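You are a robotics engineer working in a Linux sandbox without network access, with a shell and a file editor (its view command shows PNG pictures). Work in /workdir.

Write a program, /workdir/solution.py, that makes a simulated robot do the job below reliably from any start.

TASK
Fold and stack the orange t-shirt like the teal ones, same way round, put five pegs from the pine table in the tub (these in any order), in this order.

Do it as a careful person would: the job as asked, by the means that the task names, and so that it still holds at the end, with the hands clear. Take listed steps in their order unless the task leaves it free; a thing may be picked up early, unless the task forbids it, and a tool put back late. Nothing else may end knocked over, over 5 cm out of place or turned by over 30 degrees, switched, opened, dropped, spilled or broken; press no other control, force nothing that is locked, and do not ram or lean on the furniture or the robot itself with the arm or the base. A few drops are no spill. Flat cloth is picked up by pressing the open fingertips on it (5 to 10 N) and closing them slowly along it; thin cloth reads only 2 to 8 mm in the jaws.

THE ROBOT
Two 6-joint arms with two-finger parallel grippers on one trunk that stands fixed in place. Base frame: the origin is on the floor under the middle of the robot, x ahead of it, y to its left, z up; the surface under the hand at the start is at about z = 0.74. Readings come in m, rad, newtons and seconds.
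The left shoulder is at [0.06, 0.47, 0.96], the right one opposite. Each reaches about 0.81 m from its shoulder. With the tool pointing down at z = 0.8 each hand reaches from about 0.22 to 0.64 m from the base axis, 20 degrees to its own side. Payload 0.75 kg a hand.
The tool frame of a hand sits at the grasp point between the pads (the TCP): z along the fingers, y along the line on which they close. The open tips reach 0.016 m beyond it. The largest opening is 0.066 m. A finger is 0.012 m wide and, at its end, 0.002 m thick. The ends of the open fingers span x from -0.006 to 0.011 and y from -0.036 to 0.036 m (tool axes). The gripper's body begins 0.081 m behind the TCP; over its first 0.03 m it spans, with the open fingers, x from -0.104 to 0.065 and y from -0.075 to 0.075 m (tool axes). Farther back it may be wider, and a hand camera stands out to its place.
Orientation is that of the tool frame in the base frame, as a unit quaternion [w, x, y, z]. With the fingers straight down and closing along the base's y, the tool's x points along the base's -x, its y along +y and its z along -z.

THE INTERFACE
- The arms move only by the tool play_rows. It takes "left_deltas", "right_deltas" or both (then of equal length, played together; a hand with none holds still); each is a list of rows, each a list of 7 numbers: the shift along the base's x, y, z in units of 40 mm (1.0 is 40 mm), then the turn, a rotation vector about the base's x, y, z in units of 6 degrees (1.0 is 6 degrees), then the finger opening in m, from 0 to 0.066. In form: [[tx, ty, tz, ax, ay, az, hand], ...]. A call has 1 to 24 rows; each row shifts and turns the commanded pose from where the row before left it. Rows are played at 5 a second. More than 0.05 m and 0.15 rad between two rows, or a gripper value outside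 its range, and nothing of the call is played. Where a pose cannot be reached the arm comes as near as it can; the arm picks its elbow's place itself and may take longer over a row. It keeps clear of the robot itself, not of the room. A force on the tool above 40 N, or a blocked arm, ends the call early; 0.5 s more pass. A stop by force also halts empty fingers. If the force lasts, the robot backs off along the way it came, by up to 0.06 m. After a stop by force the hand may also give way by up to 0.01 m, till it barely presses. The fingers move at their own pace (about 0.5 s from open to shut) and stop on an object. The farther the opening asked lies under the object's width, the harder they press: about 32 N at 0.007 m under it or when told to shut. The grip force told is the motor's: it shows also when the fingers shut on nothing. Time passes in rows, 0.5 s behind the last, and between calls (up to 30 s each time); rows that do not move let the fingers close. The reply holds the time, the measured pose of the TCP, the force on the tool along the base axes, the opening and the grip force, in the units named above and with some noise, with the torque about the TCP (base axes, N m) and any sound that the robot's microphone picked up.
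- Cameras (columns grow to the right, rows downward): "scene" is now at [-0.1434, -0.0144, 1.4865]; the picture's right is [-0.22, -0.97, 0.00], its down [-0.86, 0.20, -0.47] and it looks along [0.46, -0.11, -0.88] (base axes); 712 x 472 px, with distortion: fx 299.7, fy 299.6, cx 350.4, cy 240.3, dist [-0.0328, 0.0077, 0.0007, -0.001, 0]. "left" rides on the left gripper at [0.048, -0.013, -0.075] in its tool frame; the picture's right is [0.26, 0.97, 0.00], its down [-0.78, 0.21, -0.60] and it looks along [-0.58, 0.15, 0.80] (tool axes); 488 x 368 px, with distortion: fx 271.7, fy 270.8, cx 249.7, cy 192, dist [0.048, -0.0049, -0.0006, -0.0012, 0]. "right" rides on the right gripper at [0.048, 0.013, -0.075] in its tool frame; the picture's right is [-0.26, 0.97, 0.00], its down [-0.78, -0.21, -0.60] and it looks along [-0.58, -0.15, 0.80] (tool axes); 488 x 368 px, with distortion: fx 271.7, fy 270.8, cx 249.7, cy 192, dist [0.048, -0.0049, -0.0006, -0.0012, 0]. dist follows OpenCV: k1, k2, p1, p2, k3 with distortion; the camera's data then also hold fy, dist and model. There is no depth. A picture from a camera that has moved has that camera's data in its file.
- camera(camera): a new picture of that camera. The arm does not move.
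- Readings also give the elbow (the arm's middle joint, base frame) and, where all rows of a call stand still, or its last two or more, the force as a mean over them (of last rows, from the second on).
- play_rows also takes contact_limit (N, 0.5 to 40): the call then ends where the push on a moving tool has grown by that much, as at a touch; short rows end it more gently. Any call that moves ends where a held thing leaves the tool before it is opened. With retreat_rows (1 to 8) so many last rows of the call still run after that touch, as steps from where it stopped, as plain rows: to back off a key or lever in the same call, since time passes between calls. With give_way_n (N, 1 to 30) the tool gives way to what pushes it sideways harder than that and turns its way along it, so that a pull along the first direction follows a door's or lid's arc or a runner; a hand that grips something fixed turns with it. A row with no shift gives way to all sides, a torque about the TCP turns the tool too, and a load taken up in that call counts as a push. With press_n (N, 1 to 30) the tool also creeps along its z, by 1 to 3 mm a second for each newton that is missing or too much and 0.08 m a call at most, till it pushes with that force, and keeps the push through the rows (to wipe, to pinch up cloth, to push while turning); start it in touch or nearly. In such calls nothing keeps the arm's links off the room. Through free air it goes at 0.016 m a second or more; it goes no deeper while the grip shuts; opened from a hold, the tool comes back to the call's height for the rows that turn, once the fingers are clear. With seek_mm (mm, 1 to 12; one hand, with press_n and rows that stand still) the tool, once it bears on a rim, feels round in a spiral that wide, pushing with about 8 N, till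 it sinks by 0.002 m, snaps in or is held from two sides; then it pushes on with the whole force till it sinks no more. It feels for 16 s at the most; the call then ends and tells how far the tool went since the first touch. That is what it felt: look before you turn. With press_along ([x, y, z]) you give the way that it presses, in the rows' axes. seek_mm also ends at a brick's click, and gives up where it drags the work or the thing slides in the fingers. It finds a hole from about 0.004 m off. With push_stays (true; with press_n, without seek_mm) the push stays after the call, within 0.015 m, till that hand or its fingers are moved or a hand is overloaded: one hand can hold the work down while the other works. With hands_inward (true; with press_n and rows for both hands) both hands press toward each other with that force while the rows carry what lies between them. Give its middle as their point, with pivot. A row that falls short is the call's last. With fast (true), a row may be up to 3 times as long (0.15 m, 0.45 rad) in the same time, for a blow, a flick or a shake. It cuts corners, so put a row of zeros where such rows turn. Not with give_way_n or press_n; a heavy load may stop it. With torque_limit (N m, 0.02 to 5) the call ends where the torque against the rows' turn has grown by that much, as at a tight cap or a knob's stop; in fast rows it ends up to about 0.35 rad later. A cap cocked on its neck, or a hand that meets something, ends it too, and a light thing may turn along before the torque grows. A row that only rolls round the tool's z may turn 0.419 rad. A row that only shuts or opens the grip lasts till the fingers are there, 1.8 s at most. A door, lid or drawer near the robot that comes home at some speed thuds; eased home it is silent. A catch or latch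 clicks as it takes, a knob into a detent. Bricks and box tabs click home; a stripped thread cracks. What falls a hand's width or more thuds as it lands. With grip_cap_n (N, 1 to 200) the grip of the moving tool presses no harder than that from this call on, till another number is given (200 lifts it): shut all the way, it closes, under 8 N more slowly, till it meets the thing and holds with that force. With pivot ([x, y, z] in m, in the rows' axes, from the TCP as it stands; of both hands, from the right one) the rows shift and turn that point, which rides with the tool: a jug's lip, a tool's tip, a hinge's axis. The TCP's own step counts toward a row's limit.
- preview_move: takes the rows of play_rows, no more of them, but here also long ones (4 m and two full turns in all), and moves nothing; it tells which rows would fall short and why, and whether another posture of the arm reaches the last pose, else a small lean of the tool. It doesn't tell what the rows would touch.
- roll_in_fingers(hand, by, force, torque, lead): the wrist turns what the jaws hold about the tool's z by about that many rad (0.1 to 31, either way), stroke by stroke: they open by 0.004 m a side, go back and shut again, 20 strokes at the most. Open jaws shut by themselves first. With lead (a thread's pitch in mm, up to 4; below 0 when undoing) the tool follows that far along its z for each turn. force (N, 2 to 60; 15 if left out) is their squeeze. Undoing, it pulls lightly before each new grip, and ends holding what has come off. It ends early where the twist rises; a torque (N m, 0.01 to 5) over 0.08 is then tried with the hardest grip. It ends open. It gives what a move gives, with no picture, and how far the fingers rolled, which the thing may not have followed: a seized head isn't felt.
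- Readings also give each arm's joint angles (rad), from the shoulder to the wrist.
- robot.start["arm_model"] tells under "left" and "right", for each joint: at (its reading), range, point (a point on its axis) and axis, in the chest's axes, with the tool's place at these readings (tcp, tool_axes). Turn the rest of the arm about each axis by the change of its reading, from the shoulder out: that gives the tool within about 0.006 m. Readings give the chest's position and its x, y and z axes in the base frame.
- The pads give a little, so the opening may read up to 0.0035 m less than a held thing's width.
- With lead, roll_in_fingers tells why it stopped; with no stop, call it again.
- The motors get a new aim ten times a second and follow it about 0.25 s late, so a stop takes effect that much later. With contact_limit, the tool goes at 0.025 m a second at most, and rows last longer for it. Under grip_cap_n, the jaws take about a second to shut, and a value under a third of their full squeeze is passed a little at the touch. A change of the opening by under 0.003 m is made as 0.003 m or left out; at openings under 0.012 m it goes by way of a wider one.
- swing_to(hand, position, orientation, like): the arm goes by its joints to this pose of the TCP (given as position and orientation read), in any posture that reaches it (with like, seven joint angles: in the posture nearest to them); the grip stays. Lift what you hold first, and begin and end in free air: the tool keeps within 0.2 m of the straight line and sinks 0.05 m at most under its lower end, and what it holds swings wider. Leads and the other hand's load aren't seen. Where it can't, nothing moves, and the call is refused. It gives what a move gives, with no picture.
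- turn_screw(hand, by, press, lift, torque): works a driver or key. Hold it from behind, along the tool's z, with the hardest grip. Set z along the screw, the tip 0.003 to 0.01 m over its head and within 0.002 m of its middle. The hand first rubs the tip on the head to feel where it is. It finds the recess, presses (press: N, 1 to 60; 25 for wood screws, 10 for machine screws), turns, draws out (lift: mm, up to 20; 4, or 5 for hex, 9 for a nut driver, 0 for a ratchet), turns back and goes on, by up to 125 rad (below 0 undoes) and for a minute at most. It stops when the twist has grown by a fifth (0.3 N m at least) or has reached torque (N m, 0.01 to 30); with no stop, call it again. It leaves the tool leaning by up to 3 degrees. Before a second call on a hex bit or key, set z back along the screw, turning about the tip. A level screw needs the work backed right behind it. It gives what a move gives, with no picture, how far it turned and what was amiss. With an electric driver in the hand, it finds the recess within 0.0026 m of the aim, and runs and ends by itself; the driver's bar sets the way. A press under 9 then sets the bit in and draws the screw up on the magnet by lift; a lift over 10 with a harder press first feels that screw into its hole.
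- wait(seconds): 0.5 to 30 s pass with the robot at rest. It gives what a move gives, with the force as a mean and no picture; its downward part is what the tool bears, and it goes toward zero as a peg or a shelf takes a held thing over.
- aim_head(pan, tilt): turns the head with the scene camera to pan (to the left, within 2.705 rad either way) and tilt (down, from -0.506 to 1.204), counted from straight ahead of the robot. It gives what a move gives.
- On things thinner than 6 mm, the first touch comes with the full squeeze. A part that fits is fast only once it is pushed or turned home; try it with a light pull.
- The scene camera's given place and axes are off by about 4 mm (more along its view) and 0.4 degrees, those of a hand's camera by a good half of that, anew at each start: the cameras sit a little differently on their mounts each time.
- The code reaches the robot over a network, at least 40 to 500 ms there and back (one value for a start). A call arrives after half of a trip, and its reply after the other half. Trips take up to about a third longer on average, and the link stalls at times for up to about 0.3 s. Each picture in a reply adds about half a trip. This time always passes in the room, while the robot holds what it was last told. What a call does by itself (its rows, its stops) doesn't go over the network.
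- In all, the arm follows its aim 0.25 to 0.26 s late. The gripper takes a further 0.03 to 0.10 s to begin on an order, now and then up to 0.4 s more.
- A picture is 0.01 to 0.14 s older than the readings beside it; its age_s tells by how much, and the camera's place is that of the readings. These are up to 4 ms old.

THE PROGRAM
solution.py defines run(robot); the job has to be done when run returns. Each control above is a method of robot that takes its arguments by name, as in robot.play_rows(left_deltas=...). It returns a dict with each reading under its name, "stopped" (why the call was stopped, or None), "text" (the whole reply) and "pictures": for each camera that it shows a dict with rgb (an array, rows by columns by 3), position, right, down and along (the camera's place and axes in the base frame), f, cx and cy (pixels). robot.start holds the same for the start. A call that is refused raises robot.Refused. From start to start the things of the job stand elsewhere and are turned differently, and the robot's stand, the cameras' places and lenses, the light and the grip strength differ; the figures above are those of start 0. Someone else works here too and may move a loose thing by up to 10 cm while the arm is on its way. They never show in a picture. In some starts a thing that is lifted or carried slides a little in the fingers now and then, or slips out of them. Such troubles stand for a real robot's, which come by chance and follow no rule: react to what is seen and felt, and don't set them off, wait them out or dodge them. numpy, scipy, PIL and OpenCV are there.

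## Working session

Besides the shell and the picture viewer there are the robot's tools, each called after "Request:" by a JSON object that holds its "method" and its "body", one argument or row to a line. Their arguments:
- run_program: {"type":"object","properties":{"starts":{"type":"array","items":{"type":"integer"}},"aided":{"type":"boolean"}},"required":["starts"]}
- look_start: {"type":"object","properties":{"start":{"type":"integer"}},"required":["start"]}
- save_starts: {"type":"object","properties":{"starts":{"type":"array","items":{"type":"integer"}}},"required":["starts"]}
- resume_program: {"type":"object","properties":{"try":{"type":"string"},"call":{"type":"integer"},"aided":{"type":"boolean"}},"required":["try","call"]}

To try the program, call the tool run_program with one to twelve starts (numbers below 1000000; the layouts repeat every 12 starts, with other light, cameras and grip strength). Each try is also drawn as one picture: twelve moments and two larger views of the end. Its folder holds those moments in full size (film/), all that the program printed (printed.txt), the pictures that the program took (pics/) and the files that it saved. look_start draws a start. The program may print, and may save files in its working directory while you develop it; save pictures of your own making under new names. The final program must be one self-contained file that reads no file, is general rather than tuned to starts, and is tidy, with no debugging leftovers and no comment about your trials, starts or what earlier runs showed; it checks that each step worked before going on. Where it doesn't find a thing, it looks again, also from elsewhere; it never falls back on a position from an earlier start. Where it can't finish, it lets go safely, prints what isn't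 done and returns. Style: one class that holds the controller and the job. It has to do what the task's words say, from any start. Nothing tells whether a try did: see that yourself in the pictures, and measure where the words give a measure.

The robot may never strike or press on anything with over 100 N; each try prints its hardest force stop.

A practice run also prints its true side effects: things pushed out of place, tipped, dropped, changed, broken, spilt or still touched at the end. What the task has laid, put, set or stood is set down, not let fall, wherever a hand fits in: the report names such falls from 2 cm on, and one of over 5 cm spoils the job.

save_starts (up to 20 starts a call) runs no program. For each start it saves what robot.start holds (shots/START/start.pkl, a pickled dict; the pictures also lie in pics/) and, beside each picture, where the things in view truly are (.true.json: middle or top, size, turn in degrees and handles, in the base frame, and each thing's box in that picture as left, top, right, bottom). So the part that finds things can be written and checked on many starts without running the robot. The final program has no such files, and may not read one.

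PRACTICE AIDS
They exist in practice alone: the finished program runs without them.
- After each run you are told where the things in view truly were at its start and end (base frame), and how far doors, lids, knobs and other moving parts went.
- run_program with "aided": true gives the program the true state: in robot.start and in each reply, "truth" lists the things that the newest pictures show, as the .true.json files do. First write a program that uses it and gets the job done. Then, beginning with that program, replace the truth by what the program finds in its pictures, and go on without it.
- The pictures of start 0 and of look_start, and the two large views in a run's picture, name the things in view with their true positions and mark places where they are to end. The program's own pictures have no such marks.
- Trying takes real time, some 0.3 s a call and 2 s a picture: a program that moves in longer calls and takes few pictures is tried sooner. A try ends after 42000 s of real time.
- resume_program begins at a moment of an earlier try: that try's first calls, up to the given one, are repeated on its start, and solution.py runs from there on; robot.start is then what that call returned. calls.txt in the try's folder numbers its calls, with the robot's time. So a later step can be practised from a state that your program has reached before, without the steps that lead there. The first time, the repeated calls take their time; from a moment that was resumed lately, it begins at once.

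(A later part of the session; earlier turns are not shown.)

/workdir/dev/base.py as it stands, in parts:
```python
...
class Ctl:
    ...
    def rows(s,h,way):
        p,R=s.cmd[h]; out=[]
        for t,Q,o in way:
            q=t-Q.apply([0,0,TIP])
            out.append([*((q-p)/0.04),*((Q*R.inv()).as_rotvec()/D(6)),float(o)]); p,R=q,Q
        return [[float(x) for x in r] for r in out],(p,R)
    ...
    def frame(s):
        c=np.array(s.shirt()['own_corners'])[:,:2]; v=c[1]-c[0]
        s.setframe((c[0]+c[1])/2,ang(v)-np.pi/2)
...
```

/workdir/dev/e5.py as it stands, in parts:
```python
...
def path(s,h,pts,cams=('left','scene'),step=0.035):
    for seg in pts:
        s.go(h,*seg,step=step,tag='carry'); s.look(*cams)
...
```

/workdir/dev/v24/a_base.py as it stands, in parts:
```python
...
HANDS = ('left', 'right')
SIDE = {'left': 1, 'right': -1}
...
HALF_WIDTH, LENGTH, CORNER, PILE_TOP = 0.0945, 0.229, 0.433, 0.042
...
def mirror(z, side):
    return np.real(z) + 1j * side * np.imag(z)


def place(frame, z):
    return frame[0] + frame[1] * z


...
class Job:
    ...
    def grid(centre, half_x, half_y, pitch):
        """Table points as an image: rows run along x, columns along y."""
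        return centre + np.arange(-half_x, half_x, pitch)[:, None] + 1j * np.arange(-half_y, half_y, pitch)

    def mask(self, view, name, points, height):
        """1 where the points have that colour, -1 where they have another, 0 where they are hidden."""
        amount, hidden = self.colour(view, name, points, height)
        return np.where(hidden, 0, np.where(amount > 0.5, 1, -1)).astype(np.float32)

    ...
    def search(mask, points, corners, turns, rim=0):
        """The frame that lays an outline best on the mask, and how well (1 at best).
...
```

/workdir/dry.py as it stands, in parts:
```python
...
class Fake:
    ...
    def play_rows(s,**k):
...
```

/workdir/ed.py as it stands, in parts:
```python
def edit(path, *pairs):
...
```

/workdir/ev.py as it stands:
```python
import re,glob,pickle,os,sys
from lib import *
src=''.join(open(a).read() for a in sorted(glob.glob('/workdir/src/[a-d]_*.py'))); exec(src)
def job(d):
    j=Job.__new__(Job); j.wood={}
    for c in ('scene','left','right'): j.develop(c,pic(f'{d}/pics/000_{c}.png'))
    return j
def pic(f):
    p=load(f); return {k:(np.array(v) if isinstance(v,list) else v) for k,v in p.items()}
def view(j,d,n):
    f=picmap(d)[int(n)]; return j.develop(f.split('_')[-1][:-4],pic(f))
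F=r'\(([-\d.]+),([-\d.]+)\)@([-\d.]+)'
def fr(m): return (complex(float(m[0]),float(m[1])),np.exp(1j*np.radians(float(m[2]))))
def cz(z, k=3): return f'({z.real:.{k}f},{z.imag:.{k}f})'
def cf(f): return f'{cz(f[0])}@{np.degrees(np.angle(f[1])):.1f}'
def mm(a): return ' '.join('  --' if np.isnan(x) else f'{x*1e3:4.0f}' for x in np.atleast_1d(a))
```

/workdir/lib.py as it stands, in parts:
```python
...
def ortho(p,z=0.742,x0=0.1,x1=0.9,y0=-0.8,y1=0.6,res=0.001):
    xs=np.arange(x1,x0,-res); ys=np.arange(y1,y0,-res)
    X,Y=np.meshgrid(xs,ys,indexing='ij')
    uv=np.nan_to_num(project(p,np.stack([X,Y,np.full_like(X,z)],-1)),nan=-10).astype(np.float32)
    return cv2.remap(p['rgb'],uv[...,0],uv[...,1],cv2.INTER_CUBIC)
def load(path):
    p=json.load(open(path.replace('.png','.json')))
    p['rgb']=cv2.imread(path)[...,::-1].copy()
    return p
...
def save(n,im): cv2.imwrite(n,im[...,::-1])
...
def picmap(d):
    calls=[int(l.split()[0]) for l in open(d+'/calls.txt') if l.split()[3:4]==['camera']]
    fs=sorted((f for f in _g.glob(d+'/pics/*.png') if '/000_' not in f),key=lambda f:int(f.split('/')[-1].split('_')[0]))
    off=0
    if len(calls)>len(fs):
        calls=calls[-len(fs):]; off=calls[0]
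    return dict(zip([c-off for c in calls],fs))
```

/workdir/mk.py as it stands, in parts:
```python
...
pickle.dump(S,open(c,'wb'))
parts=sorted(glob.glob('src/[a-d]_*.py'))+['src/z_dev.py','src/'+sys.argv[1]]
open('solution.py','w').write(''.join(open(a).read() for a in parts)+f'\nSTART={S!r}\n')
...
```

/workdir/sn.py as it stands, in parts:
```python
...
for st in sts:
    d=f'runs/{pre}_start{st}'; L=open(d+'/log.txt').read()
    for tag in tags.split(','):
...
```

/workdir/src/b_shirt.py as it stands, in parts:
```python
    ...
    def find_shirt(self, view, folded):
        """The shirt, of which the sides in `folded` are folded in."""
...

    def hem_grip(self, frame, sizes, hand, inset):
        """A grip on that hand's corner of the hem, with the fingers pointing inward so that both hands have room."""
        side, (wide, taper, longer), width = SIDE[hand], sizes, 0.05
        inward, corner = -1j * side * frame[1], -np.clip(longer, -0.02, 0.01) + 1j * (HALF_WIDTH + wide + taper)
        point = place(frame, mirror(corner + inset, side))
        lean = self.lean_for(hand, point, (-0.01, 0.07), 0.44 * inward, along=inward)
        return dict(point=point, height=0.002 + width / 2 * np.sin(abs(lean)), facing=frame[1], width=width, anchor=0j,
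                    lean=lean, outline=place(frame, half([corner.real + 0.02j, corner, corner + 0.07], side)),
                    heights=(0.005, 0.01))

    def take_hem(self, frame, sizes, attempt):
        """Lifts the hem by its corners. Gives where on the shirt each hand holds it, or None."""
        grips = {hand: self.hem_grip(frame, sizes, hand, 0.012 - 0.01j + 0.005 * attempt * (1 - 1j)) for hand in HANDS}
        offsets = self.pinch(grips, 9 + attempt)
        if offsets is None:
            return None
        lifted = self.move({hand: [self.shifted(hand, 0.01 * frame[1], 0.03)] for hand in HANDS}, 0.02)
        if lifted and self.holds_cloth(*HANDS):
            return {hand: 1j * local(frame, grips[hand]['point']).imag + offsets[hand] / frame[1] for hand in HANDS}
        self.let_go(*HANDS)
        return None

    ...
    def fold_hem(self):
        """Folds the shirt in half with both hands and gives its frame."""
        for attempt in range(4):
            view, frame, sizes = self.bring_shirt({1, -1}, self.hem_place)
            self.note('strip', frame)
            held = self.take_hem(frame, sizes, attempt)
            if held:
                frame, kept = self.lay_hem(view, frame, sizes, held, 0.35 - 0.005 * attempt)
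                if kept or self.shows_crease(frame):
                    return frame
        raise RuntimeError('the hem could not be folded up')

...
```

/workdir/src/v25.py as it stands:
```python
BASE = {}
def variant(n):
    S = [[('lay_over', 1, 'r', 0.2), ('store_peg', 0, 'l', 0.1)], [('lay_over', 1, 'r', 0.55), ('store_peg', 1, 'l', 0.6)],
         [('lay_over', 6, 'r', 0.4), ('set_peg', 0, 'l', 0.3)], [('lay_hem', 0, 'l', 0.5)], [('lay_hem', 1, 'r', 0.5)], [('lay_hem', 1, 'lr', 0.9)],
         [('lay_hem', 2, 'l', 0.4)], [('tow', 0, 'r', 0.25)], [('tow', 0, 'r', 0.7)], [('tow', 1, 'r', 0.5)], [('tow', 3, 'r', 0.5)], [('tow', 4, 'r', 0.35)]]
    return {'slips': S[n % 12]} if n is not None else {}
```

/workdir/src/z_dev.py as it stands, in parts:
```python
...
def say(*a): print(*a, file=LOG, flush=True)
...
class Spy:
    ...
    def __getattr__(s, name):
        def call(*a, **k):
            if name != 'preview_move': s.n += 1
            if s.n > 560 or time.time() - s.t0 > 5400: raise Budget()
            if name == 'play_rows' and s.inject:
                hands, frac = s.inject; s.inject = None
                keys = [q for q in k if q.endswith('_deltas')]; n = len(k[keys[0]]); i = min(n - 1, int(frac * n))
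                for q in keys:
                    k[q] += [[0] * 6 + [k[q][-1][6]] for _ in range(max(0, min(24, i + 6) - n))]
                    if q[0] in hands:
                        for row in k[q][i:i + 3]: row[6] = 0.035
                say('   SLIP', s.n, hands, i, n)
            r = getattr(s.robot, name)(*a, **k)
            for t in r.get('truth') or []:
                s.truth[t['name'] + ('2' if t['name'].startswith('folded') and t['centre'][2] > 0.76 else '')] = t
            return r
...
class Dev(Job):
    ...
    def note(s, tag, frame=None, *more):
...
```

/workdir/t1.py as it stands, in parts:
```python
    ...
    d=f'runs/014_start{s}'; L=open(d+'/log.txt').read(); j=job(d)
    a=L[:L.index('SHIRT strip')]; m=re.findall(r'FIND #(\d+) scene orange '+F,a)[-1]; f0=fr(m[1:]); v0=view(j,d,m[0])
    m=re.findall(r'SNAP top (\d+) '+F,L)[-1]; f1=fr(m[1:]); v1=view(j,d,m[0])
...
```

View /workdir/runs/044_start64/film.png

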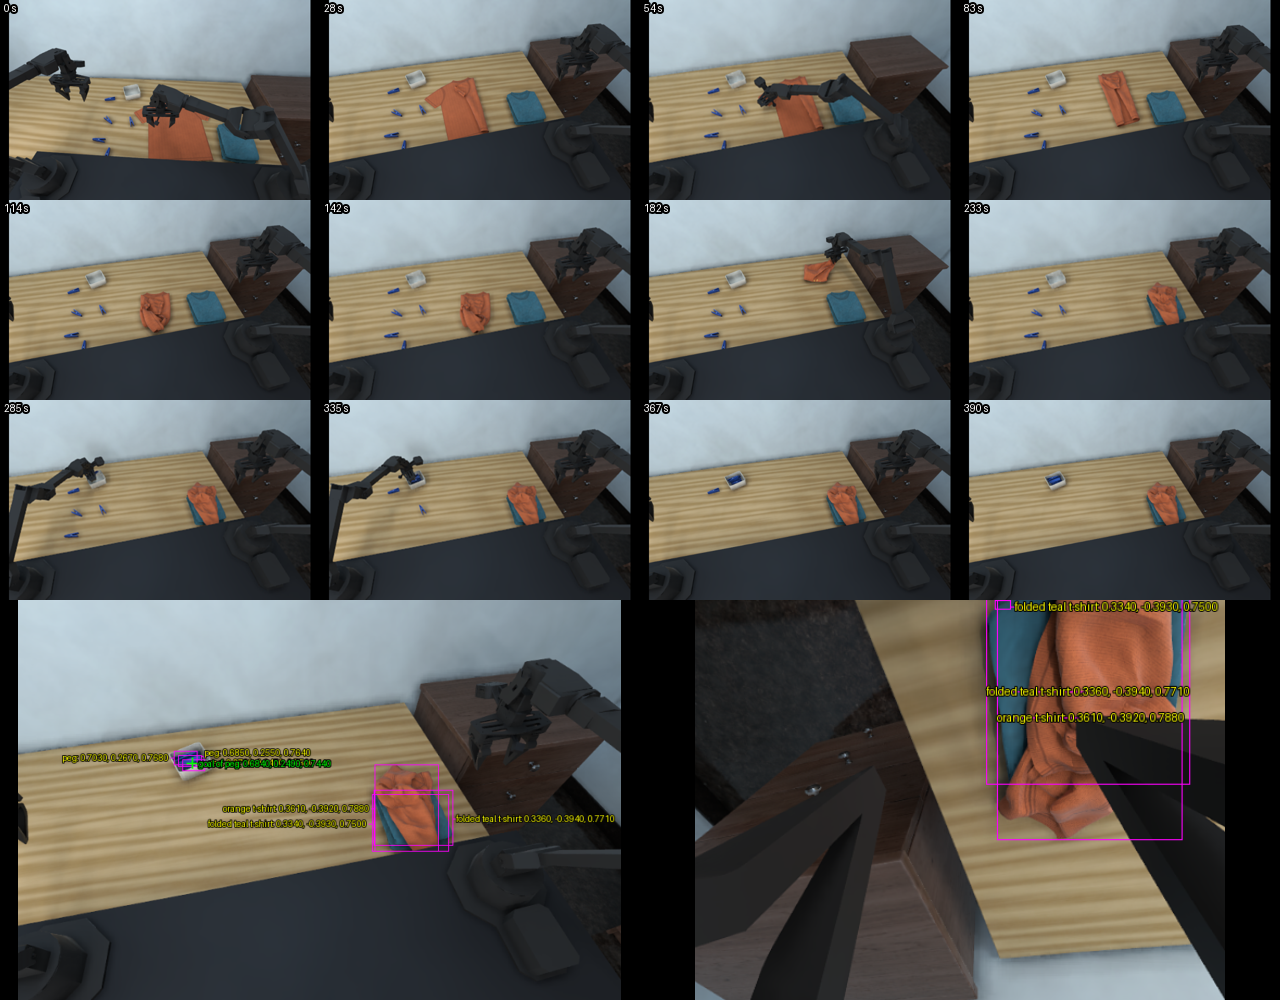

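```bash
cd /workdir && grep -nE "^(park|stand|let_go|pat |slide|flatten)|SWING|SHIRT (pat|end)" runs/044_start64/log.txt | tail -42 | cut -c1-170; python3 q.py 044 2>&1 | cut -c1-120
```

```text
110:park      #81 t=126/1157 r tip=[0.259,-0.48,0.297] lag=[1,0,-17] L=2 F=[-7,3,-8] o=65.9 g=0 
111:   SWING right [ 1.  0. -2.] [-0.051, -0.532, 0.0, 2.14, 0.0, 1.532, -0.049] None
124:park      #93 t=142/1211 r tip=[0.259,-0.479,0.28] lag=[1,-1,0] L=0 F=[2,1,-8] o=65.9 g=0 
177:let_go    #125 t=191/1788 r tip=[0.211,-0.386,0.071] lag=[5,0,-6] L=3 F=[2,0,7] o=35.3 g=0 
178:let_go    #126 t=192/1799 r tip=[0.219,-0.381,0.136] lag=[-3,-5,-11] L=2 F=[2,1,-11] o=35.3 g=0 
179:park      #127 t=196/1808 r tip=[0.263,-0.478,0.288] lag=[-3,-2,-8] L=1 F=[-7,1,-8] o=65.9 g=0 
180:   SWING right [ 1. -0. -1.] [-0.049, -0.527, 0.0, 2.142, 0.0, 1.532, -0.054] None
183:   SHIRT pat own (0.206,-0.008,0.043) (0.423,-0.051,0.068) (0.434,-0.065,0.055) (0.476,0.000,0.046) neck (0.529,-0.061,0.002) top 0.108 mid (0.390,-0.005,0.051)
187:slide     #131 t=202/1816 r tip=[0.33,-0.42,0.074] lag=[8,0,6] L=1 F=[3,-1,6] o=50.0 g=0 
189:slide     #133 t=204/1861 r tip=[0.316,-0.391,0.049] lag=[3,1,2] L=0 F=[13,0,1] o=49.7 g=0 
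190:slide     #134 t=205/1876 r tip=[0.319,-0.389,0.11] lag=[0,-1,3] L=1 F=[0,1,-11] o=50.0 g=0 
191:park      #135 t=209/1885 r tip=[0.259,-0.48,0.28] lag=[1,0,0] L=0 F=[3,1,-8] o=65.9 g=0 
194:   SHIRT pat own (0.206,-0.006,0.031) (0.421,-0.051,0.067) (0.431,-0.065,0.056) (0.476,0.000,0.047) neck (0.528,-0.062,0.002) top 0.103 mid (0.387,-0.000,0.049)
198:slide     #138 t=214/1891 r tip=[0.32,-0.379,0.074] lag=[9,0,6] L=2 F=[2,1,6] o=50.0 g=0 
200:slide     #140 t=217/1939 r tip=[0.292,-0.368,0.049] lag=[3,2,3] L=1 F=[13,2,-2] o=49.7 g=0 
201:slide     #141 t=218/1953 r tip=[0.295,-0.366,0.111] lag=[0,-1,2] L=1 F=[-1,-1,-10] o=50.0 g=0 
202:park      #142 t=221/1958 r tip=[0.26,-0.48,0.281] lag=[0,0,-1] L=0 F=[1,2,-9] o=65.9 g=0 
205:   SHIRT pat own (0.198,-0.001,0.013) (0.402,-0.048,0.066) (0.411,-0.061,0.054) (0.457,0.002,0.054) neck (0.510,-0.059,0.002) top 0.100 mid (0.368,0.005,0.050)
209:slide     #145 t=226/1969 r tip=[0.32,-0.375,0.074] lag=[8,0,6] L=2 F=[2,-1,6] o=50.0 g=0 
211:slide     #147 t=229/2012 r tip=[0.309,-0.376,0.049] lag=[1,0,3] L=0 F=[14,4,-1] o=50.0 g=0 
212:slide     #148 t=230/2028 r tip=[0.311,-0.374,0.11] lag=[-1,-2,3] L=1 F=[1,0,-10] o=50.0 g=0 
213:park      #149 t=233/2067 r tip=[0.261,-0.48,0.28] lag=[-1,0,0] L=0 F=[2,1,-9] o=65.9 g=0 
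216:   SHIRT pat own (0.198,0.000,0.012) (0.400,-0.048,0.065) (0.410,-0.061,0.053) (0.457,0.002,0.054) neck (0.510,-0.059,0.002) top 0.091 mid (0.367,0.005,0.049)
220:flatten   #152 t=238/2121 r tip=[0.357,-0.445,0.068] lag=[7,2,7] L=2 F=[3,0,7] o=45.0 g=0 
222:flatten   #154 t=241/2156 r tip=[0.246,-0.447,0.07] lag=[8,0,5] L=1 F=[2,-2,7] o=45.0 g=0 
224:flatten   #156 t=244/2183 r tip=[0.251,-0.385,0.07] lag=[7,2,5] L=1 F=[1,-1,8] o=45.0 g=0 
226:flatten   #158 t=247/2216 r tip=[0.255,-0.323,0.069] lag=[6,4,6] L=1 F=[2,2,8] o=45.0 g=0 
228:flatten   #160 t=250/2244 r tip=[0.363,-0.338,0.067] lag=[6,4,8] L=1 F=[2,2,6] o=45.0 g=0 
230:park      #162 t=254/2301 r tip=[0.26,-0.48,0.28] lag=[0,0,0] L=0 F=[2,1,-9] o=65.9 g=0 
233:   SHIRT pat own (0.198,0.001,0.011) (0.400,-0.049,0.065) (0.411,-0.062,0.052) (0.457,0.002,0.054) neck (0.510,-0.059,0.002) top 0.092 mid (0.368,0.006,0.048)
237:pat       #165 t=260/2361 r tip=[0.393,-0.536,0.029] lag=[9,-1,8] L=1 F=[3,0,5] o=40.0 g=0 
238:pat       #166 t=262/2377 r tip=[0.412,-0.49,0.047] lag=[1,-3,6] L=1 F=[-2,-1,-11] o=40.0 g=0 
239:pat       #167 t=264/2390 r tip=[0.401,-0.538,0.135] lag=[1,1,5] L=1 F=[0,1,-9] o=40.0 g=0 
240:park      #168 t=267/2417 r tip=[0.26,-0.48,0.28] lag=[0,0,0] L=0 F=[3,-2,-8] o=65.9 g=0 
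243:   SHIRT pat own (0.198,0.001,0.011) (0.399,-0.049,0.065) (0.411,-0.061,0.053) (0.457,0.002,0.054) neck (0.510,-0.059,0.002) top 0.092 mid (0.368,0.006,0.048)
247:park      #171 t=270/2443 r tip=[0.259,-0.48,0.275] lag=[1,0,5] L=1 F=[9,0,6] o=65.9 g=0 
249:   SHIRT end own (0.198,0.001,0.011) (0.399,-0.049,0.065) (0.411,-0.061,0.053) (0.457,0.002,0.054) neck (0.510,-0.059,0.002) top 0.092 mid (0.368,0.006,0.048)
273:park      #192 t=294/2618 l tip=[0.256,0.481,0.278] lag=[4,-1,2] L=1 F=[12,0,4] o=65.5 g=0 
293:park      #211 t=318/2793 l tip=[0.256,0.479,0.279] lag=[4,1,1] L=0 F=[11,-1,3] o=65.9 g=0 
313:park      #230 t=342/2967 l tip=[0.256,0.48,0.279] lag=[4,0,1] L=1 F=[12,0,4] o=65.9 g=0 
334:park      #250 t=366/3146 l tip=[0.257,0.48,0.28] lag=[3,0,0] L=1 F=[12,-1,3] o=65.5 g=0 
356:park      #271 t=390/3330 l tip=[0.256,0.481,0.28] lag=[4,-1,0] L=1 F=[12,0,4] o=65.9 g=0 
044 60  240  192   88   -2 |    6    8    9   -2 |    1   10    7    3 |  -12   12   34    1 slips: [(lay_over, 1, r, 0.
044 62  233  193   88    2 |   -2    7    2    2 |    4    8    6    7 |    3   12   32    1 slips: [(lay_over, 6, r, 0.
044 64  328  179   69  -20 |   40   54    9   -4 |   48   18    2   35 |  -64   69   50  -40 slips: [(lay_hem, 1, r, 0.5
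044 66  242  195   81   -4 |   -5   17   -6   15 |    5   17    1   15 |   -3   21   49  -24 slips: [(lay_hem, 2, l, 0.4
044 67  326  161   85   11 |   13   76   -3    7 |    5   23    4    6 |   -5 -221   32  -33 slips: [(tow, 0, r, 0.25)]
044 69  223  218   79   -2 |  -18   13   21    8 |    8   10   19   11 |    3   18   44   -1 slips: [(tow, 1, r, 0.5)]
044 70  249  212   84   -5 |   16    8   14   15 |    7    8   15    4 |   -3   13   33    1 slips: [(tow, 3, r, 0.5)]
044 71  129  190   85   -4 | -177   85   23  -29 |    3    0   13   16 |   -8  180   30  -40 slips: [(tow, 4, r, 0.35)]
        241  192   84   -3 |    2   15    9    5 |    5   10    6    9 |   -4   16   33  -13
         59   17    6    8 |   63   31   10   13 |   14    7    6   10 |   20  103    8   18
          L    W fill  rot | over: near far r l  | stick near far r l  | neck v,u top low
```

```bash
cd /workdir && cat lib.py | head -60; grep -E "^(pinch|take_hem|let_go)|PEEK|SNAP strip" runs/044_start61/log.txt | sed -n '/SNAP strip/,$p' | head -24 | cut -c1-150
```

```text
import numpy as np, cv2, pickle, json
def project(p, P):
    P=np.asarray(P,float); d=P-np.asarray(p['position'])
    x=d@np.asarray(p['right']); y=d@np.asarray(p['down']); z=d@np.asarray(p['along'])
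    z=np.where(z>1e-3,z,np.nan)
    x=x/z;y=y/z
    k1,k2,p1,p2,k3=p['dist']; r=x*x+y*y
    s=1+k1*r+k2*r*r+k3*r**3
    u=x*s+2*p1*x*y+p2*(r+2*x*x); v=y*s+p1*(r+2*y*y)+2*p2*x*y
    return np.stack([p['f']*u+p['cx'],p['fy']*v+p['cy']],-1)
def ortho(p,z=0.742,x0=0.1,x1=0.9,y0=-0.8,y1=0.6,res=0.001):
    xs=np.arange(x1,x0,-res); ys=np.arange(y1,y0,-res)
    X,Y=np.meshgrid(xs,ys,indexing='ij')
    uv=np.nan_to_num(project(p,np.stack([X,Y,np.full_like(X,z)],-1)),nan=-10).astype(np.float32)
    return cv2.remap(p['rgb'],uv[...,0],uv[...,1],cv2.INTER_CUBIC)
def load(path):
    p=json.load(open(path.replace('.png','.json')))
    p['rgb']=cv2.imread(path)[...,::-1].copy()
    return p
def grid(im,x0=0.1,x1=0.9,y0=-0.8,y1=0.6,res=0.001,step=0.1):
    im=im.copy()
    for x in np.arange(np.ceil(x0/step)*step,x1,step):
        r=int(round((x1-x)/res)); cv2.line(im,(0,r),(12,r),(255,255,0),1); cv2.putText(im,f'{x:.2f}',(14,r+4),0,0.4,(255,255,0),1)
        for y in np.arange(np.ceil(y0/step)*step,y1,step):
            c=int(round((y1-y)/res)); cv2.drawMarker(im,(c,r),(255,255,255),cv2.MARKER_CROSS,5,1)
    for y in np.arange(np.ceil(y0/step)*step,y1,step):
        c=int(round((y1-y)/res)); cv2.putText(im,f'{y:.2f}',(c-15,12),0,0.4,(255,255,0),1)
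    return im
def save(n,im): cv2.imwrite(n,im[...,::-1])
def ortho_frame(p,o,u,z=0.742,u0=-0.05,u1=0.5,v0=-0.3,v1=0.3,res=0.001):
    u=np.asarray(u,float); v=np.array([-u[1],u[0]])
    U,V=np.meshgrid(np.arange(u1,u0,-res),np.arange(v1,v0,-res),indexing='ij')
    P=np.stack([o[0]+U*u[0]+V*v[0],o[1]+U*u[1]+V*v[1],np.full_like(U,z)],-1)
    uv=np.nan_to_num(project(p,P),nan=-10).astype(np.float32)
    return cv2.remap(p['rgb'],uv[...,0],uv[...,1],cv2.INTER_CUBIC)
def truth(i,name):
    for c in ('scene','right','left'):
        for t in json.load(open(f'shots/{i}/pics/000_{c}.true.json'))['things']:
            if t['name']==name: return t
import glob as _g
def picmap(d):
    calls=[int(l.split()[0]) for l in open(d+'/calls.txt') if l.split()[3:4]==['camera']]
    fs=sorted((f for f in _g.glob(d+'/pics/*.png') if '/000_' not in f),key=lambda f:int(f.split('/')[-1].split('_')[0]))
    off=0
    if len(calls)>len(fs):
        calls=calls[-len(fs):]; off=calls[0]
    return dict(zip([c-off for c in calls],fs))
   SNAP strip 87 (0.255,-0.209)@13.3
pinch     #89 t=145/1192 l tip=[0.259,-0.108,0.023] lag=[6,-6,11] L=24 F=[2,-4,4] o=50.0 g=0 
pinch     #89 t=145/1192 r tip=[0.296,-0.289,0.038] lag=[10,0,-4] L=26 F=[4,2,6] o=50.0 g=0 
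   PEEK #90 left orange 29 [13, 16] (9.4,-5.3)
   PEEK #91 right orange 29 [0, 0] (0.0,0.0)
   SNAP strip 115 (0.253,-0.205)@12.7
pinch     #117 t=198/1361 l tip=[0.263,-0.108,0.024] lag=[8,-8,10] L=24 F=[1,-3,5] o=50.0 g=0 
pinch     #117 t=198/1361 r tip=[0.299,-0.28,0.036] lag=[8,2,-2] L=26 F=[4,2,6] o=50.0 g=0 
   PEEK #118 left orange 29 [14, 15] (13.5,-3.5)
   PEEK #119 right orange 29 [0, 0] (0.0,0.0)
   SNAP strip 143 (0.252,-0.205)@12.6
pinch     #145 t=251/1487 l tip=[0.27,-0.113,0.022] lag=[6,-7,12] L=24 F=[1,-4,5] o=50.0 g=0 
pinch     #145 t=251/1487 r tip=[0.301,-0.273,0.033] lag=[9,2,1] L=26 F=[4,2,5] o=50.0 g=0 
   PEEK #146 left orange 28 [13, 15] (13.8,-2.8)
   PEEK #147 right orange 29 [0, 0] (0.0,0.0)
   SNAP strip 172 (0.253,-0.205)@12.8
pinch     #174 t=304/1616 l tip=[0.274,-0.115,0.023] lag=[8,-9,11] L=24 F=[0,-3,5] o=50.0 g=0 
pinch     #174 t=304/1616 r tip=[0.305,-0.269,0.035] lag=[10,3,-1] L=26 F=[3,2,6] o=50.0 g=0 
   PEEK #175 left orange 29 [14, 15] (14.2,-2.7)
   PEEK #176 right orange 28 [0, 0] (0.0,0.0)
   PEEK #191 left white 65 [14, 16] (14.7,-9.8)
   PEEK #226 left white 66 [15, 17] (14.9,-10.5)
   PEEK #246 left white 65 [14, 15] (15.4,-10.6)
   PEEK #265 left white 66 [13, 15] (15.2,-10.1)
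```

```bash
cd /workdir && cat > seq.py <<'E'
# seq.py out prefix:start[,start] [from-tag] [n] : rectified scene pictures after the first slip
import sys,re
from lib import *
out=sys.argv[1]; pre,sts=sys.argv[2].split(':'); N=int(sys.argv[3]) if len(sys.argv)>3 else 6; rows=[]
for st in sts.split(','):
    d=f'runs/{pre}_start{st}'; L=open(d+'/log.txt').read(); m=re.search(r'SLIP (\d+)',L); n0=int(m[1]) if m else 0
    ims=[]
    for n,f in picmap(d).items():
        if n>=n0 and 'scene' in f and len(ims)<N:
            im=ortho(load(f),0.75,0.15,0.78,-0.78,0.12,0.003); cv2.putText(im,f'{st} #{n}',(3,14),0,0.5,(0,0,255),2); ims.append(im)
    rows.append(np.hstack(ims+[np.zeros_like(ims[0])]*(N-len(ims))))
save(out,np.vstack(rows))
E
python3 seq.py /tmp/a.png 044:61,63,65,67,68,71 6
```

```text
(no output)
```

View /tmp/a.png

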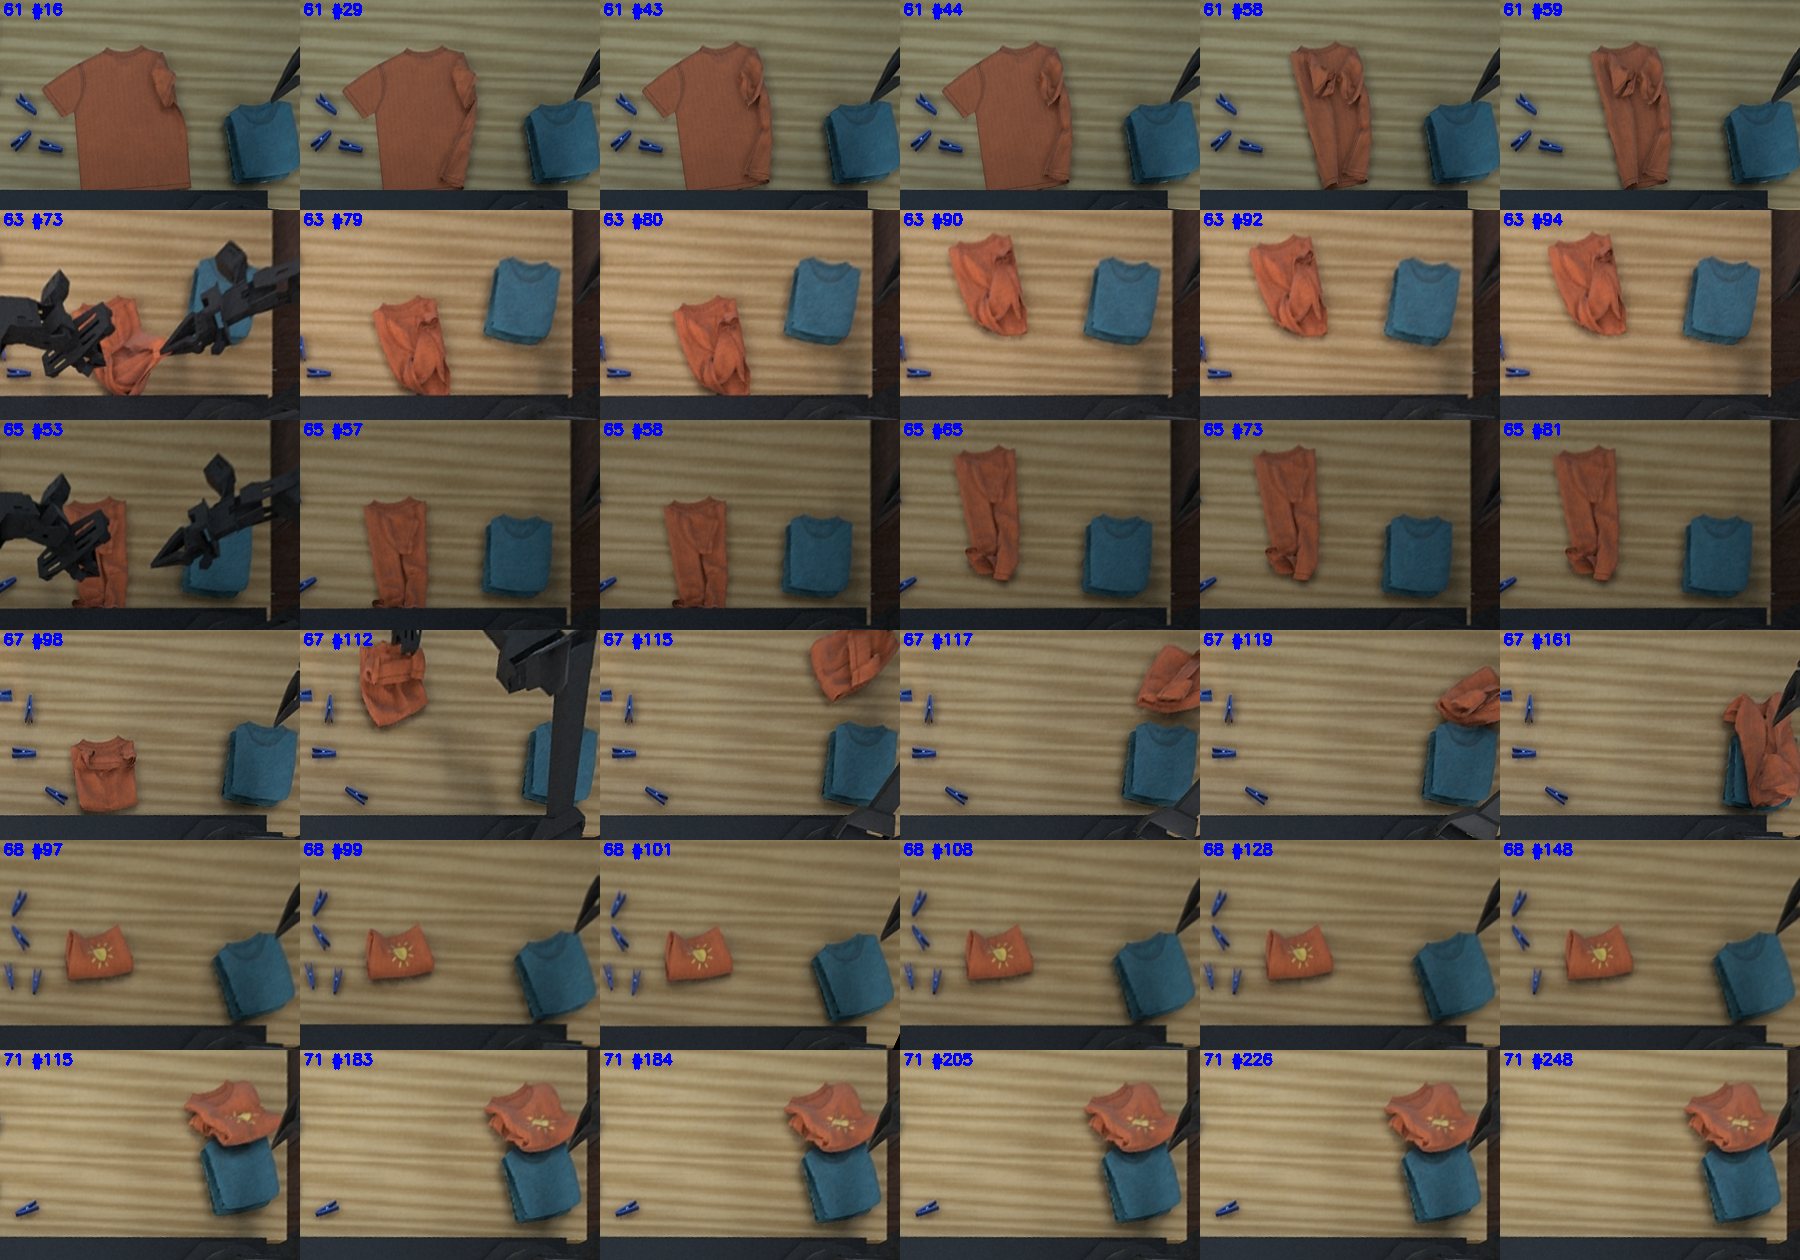

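```bash
cd /workdir && python3 - <<'E'
from lib import *
m=picmap('runs/044_start61')
ims=[cv2.imread(m[n]) for n in (87,90,91)]
cv2.imwrite('/tmp/a.png',np.hstack(ims))
E
python3 - <<'E'
import sys; sys.path.insert(0,'/workdir')
import os; os.chdir('/workdir')
from ev import *
d='runs/044_start61'; j=job(d); print(j.wood)
for n in sorted(picmap(d)):
    if n>92: break
    v=view(j,d,n)
    if v['camera']=='right':
        t=v['tone']; print(n, np.round(j.wood['right'],2), np.round(np.percentile(t[...,0],[10,50,75,90]),2))
E
```

```text
{'scene': [np.float32(0.027980378), np.float32(-0.2297898), np.float32(135.89374)], 'left': [np.float32(0.103549615), np.float32(-0.2902474), np.float32(129.14789)], 'right': [np.float32(0.08976713), np.float32(-0.27904463), np.float32(122.26472)]}
5 [ 1.0000e-01 -2.9000e-01  1.1291e+02] [-0.1   0.    0.31  0.43]
18 [ 8.000e-02 -2.700e-01  9.389e+01] [-0.09  0.    0.05  0.42]
31 [ 1.0000e-01 -2.8000e-01  1.1816e+02] [-0.08  0.    0.12  0.44]
46 [ 9.0000e-02 -2.8000e-01  1.3329e+02] [-0.09  0.02  0.42  0.45]
87 [ 8.0000e-02 -2.8000e-01  1.3088e+02] [-0.14 -0.01  0.02  0.42]
91 [ 1.0000e-01 -2.8000e-01  1.0739e+02] [-0.11  0.    0.02  0.36]
```

View /tmp/a.png

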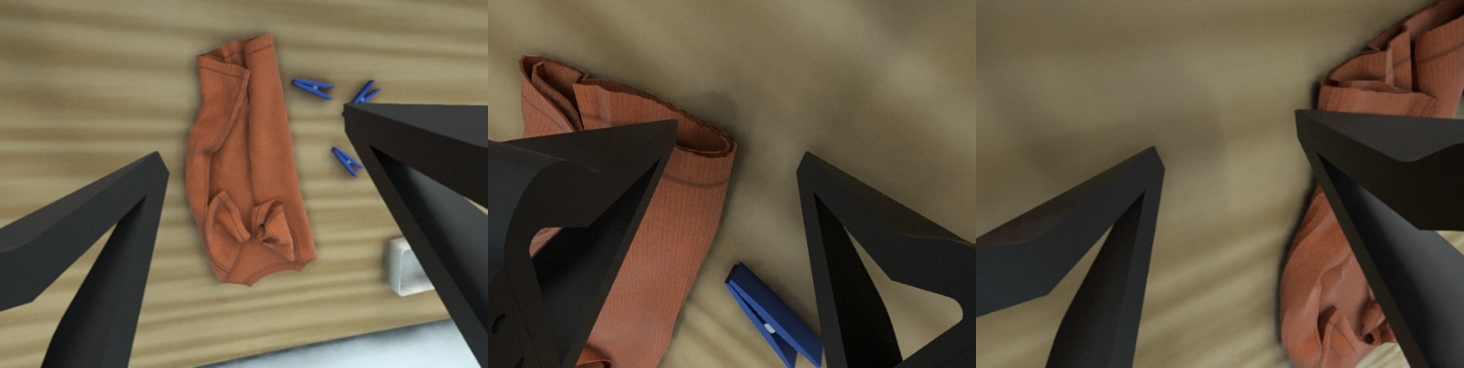

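```bash
cd /workdir && python3 - <<'E'
from ed import edit
edit('src/b_shirt.py',
 ("    def hem_grip(self, frame, sizes, hand, inset):", "        point = place(frame, mirror(corner + inset, side))"),
 '''    def hem_corner(self, view, frame, sizes, side):
        """That corner of the hem, as if on the left: the fitted outline's, unless no cloth is near it."""
        wide, taper, longer = sizes
        corner = -np.clip(longer, -0.02, 0.01) + 1j * (HALF_WIDTH + wide + taper)
        points = self.grid(0.05 + 0.07j, 0.1, 0.08, 0.003)
        cloth = points[self.mask(view, 'orange', place(frame, mirror(points, side)), 0.005) > 0]
        nearest = min(cloth, key=lambda point: abs(point - corner), default=corner)
        self.note(f'corner {side} {nearest - corner:.3f}')
        return nearest if abs(nearest - corner) > 0.02 else corner

    def hem_grip(self, frame, corner, hand, inset):
        """A grip on that hand's corner of the hem, with the fingers pointing inward so that both hands have room."""
        side, width = SIDE[hand], 0.05
        inward = -1j * side * frame[1]
''',
 "def take_hem(self, frame, sizes, attempt):", "def take_hem(self, view, frame, sizes, attempt):",
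 "        grips = {hand: self.hem_grip(frame, sizes, hand, 0.012 - 0.01j + 0.005 * attempt * (1 - 1j)) for hand in HANDS}\n",
 """        inset = 0.012 - 0.01j + 0.005 * attempt * (1 - 1j)
        grips = {hand: self.hem_grip(frame, self.hem_corner(view, frame, sizes, SIDE[hand]), hand, inset) for hand in HANDS}
""",
 "self.take_hem(frame, sizes, attempt)", "self.take_hem(view, frame, sizes, attempt)")
edit('src/z_dev.py',
 ("                for q in keys:\n", "            for t in r.get('truth')"),
 """                for q in keys:
                    k[q] = k[q][:min(i, 18) + 1]
                    k[q] += [[0] * 6 + [o * (q[0] in hands)] for o in (0.03, 0.03, 0.03, 0, 0)]
                say('   SLIP', s.n, hands, i, n)
                return dict(s.robot.play_rows(**k), stopped='forced slip')
            r = getattr(s.robot, name)(*a, **k)
""")
open('src/v25.py','w').write('''BASE = {}
def variant(n):
    S = [[('lay_over', 6, 'r', 0.7)], [('lay_over', 1, 'r', 0.55)], [('lay_over', 1, 'r', 0.8)],
         [('lay_hem', 0, 'l', 0.3)], [('lay_hem', 0, 'lr', 0.8)], [('lay_hem', 1, 'lr', 0.9)],
         [('lay_hem', 2, 'lr', 0.5)], [('tow', 0, 'r', 0.25)], [('tow', 0, 'r', 0.9)], [('tow', 1, 'r', 0.5)], [('tow', 3, 'r', 0.5)], [('tow', 4, 'r', 0.35)]]
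    return {'only': 'shirt', 'slips': S[n % 12]} if n is not None else {}
''')
E
python3 mk.py v25.py && python3 dry.py 0 | tail -3
python3 - <<'E'
import os; os.chdir('/workdir')
import sys; sys.path.insert(0,'.')
from ev import *
for d in sorted(glob.glob('runs/04[024]_*'))+sorted(glob.glob('runs/039_*')):
    T=open(d+'/log.txt').read()
    if 'SNAP strip' not in T: continue
    T=T[:T.index('SNAP strip')]; n=re.findall(r'FIND #(\d+) scene orange',T)[-1]
    j=job(d); out=[]; j.note=lambda t:out.append(t); v=view(j,d,n); f,s=j.find_shirt(v,{1,-1})
    for side in (1,-1): j.hem_corner(v,f,s,side)
    print(d[5:],out[1:],end='; ')
E
```

```text
the shirt does not lie square on the pile
0 rows 1140
042_start100 ['corner 1 0.003-0.002j', 'corner -1 0.006-0.002j']; 042_start101 ['corner 1 0.003-0.003j', 'corner -1 0.006-0.003j']; 042_start102 ['corner 1 0.002-0.005j', 'corner -1 0.005-0.005j']; 042_start103 ['corner 1 0.001-0.004j', 'corner -1 0.007-0.001j']; 042_start104 ['corner 1 0.000-0.007j', 'corner -1 0.006-0.004j']; 042_start105 ['corner 1 0.003-0.000j', 'corner -1 0.003-0.003j']; 042_start106 ['corner 1 0.005-0.002j', 'corner -1 0.002+0.001j']; 042_start107 ['corner 1 0.003-0.003j', 'corner -1 0.003-0.003j']; 042_start96 ['corner 1 -0.001-0.003j', 'corner -1 0.008-0.006j']; 042_start97 ['corner 1 0.007-0.004j', 'corner -1 0.004-0.001j']; 042_start98 ['corner 1 0.006-0.000j', 'corner -1 0.000-0.000j']; 042_start99 ['corner 1 0.002-0.004j', 'corner -1 0.005-0.007j']; 044_start60 ['corner 1 0.001-0.006j', 'corner -1 0.007+0.000j']; 044_start61 ['corner 1 0.014-0.005j', 'corner -1 0.023-0.083j']; 044_start62 ['corner 1 0.005-0.004j', 'corner -1 0.002-0.004j']; 044_start63 ['corner 1 0.003-0.003j', 'corner -1 0.003-0.003j']; 044_start64 ['corner 1 0.000-0.001j', 'corner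 -1 0.006-0.004j']; 044_start65 ['corner 1 0.004-0.005j', 'corner -1 0.004-0.005j']; 044_start66 ['corner 1 0.001-0.007j', 'corner -1 0.007-0.001j']; 044_start67 ['corner 1 0.001-0.004j', 'corner -1 0.004-0.004j']; 044_start68 ['corner 1 0.004-0.005j', 'corner -1 0.004-0.005j']; 044_start69 ['corner 1 0.002-0.003j', 'corner -1 0.005-0.003j']; 044_start70 ['corner 1 0.005-0.005j', 'corner -1 0.002+0.001j']; 044_start71 ['corner 1 0.002-0.004j', 'corner -1 0.002-0.004j']; 
```

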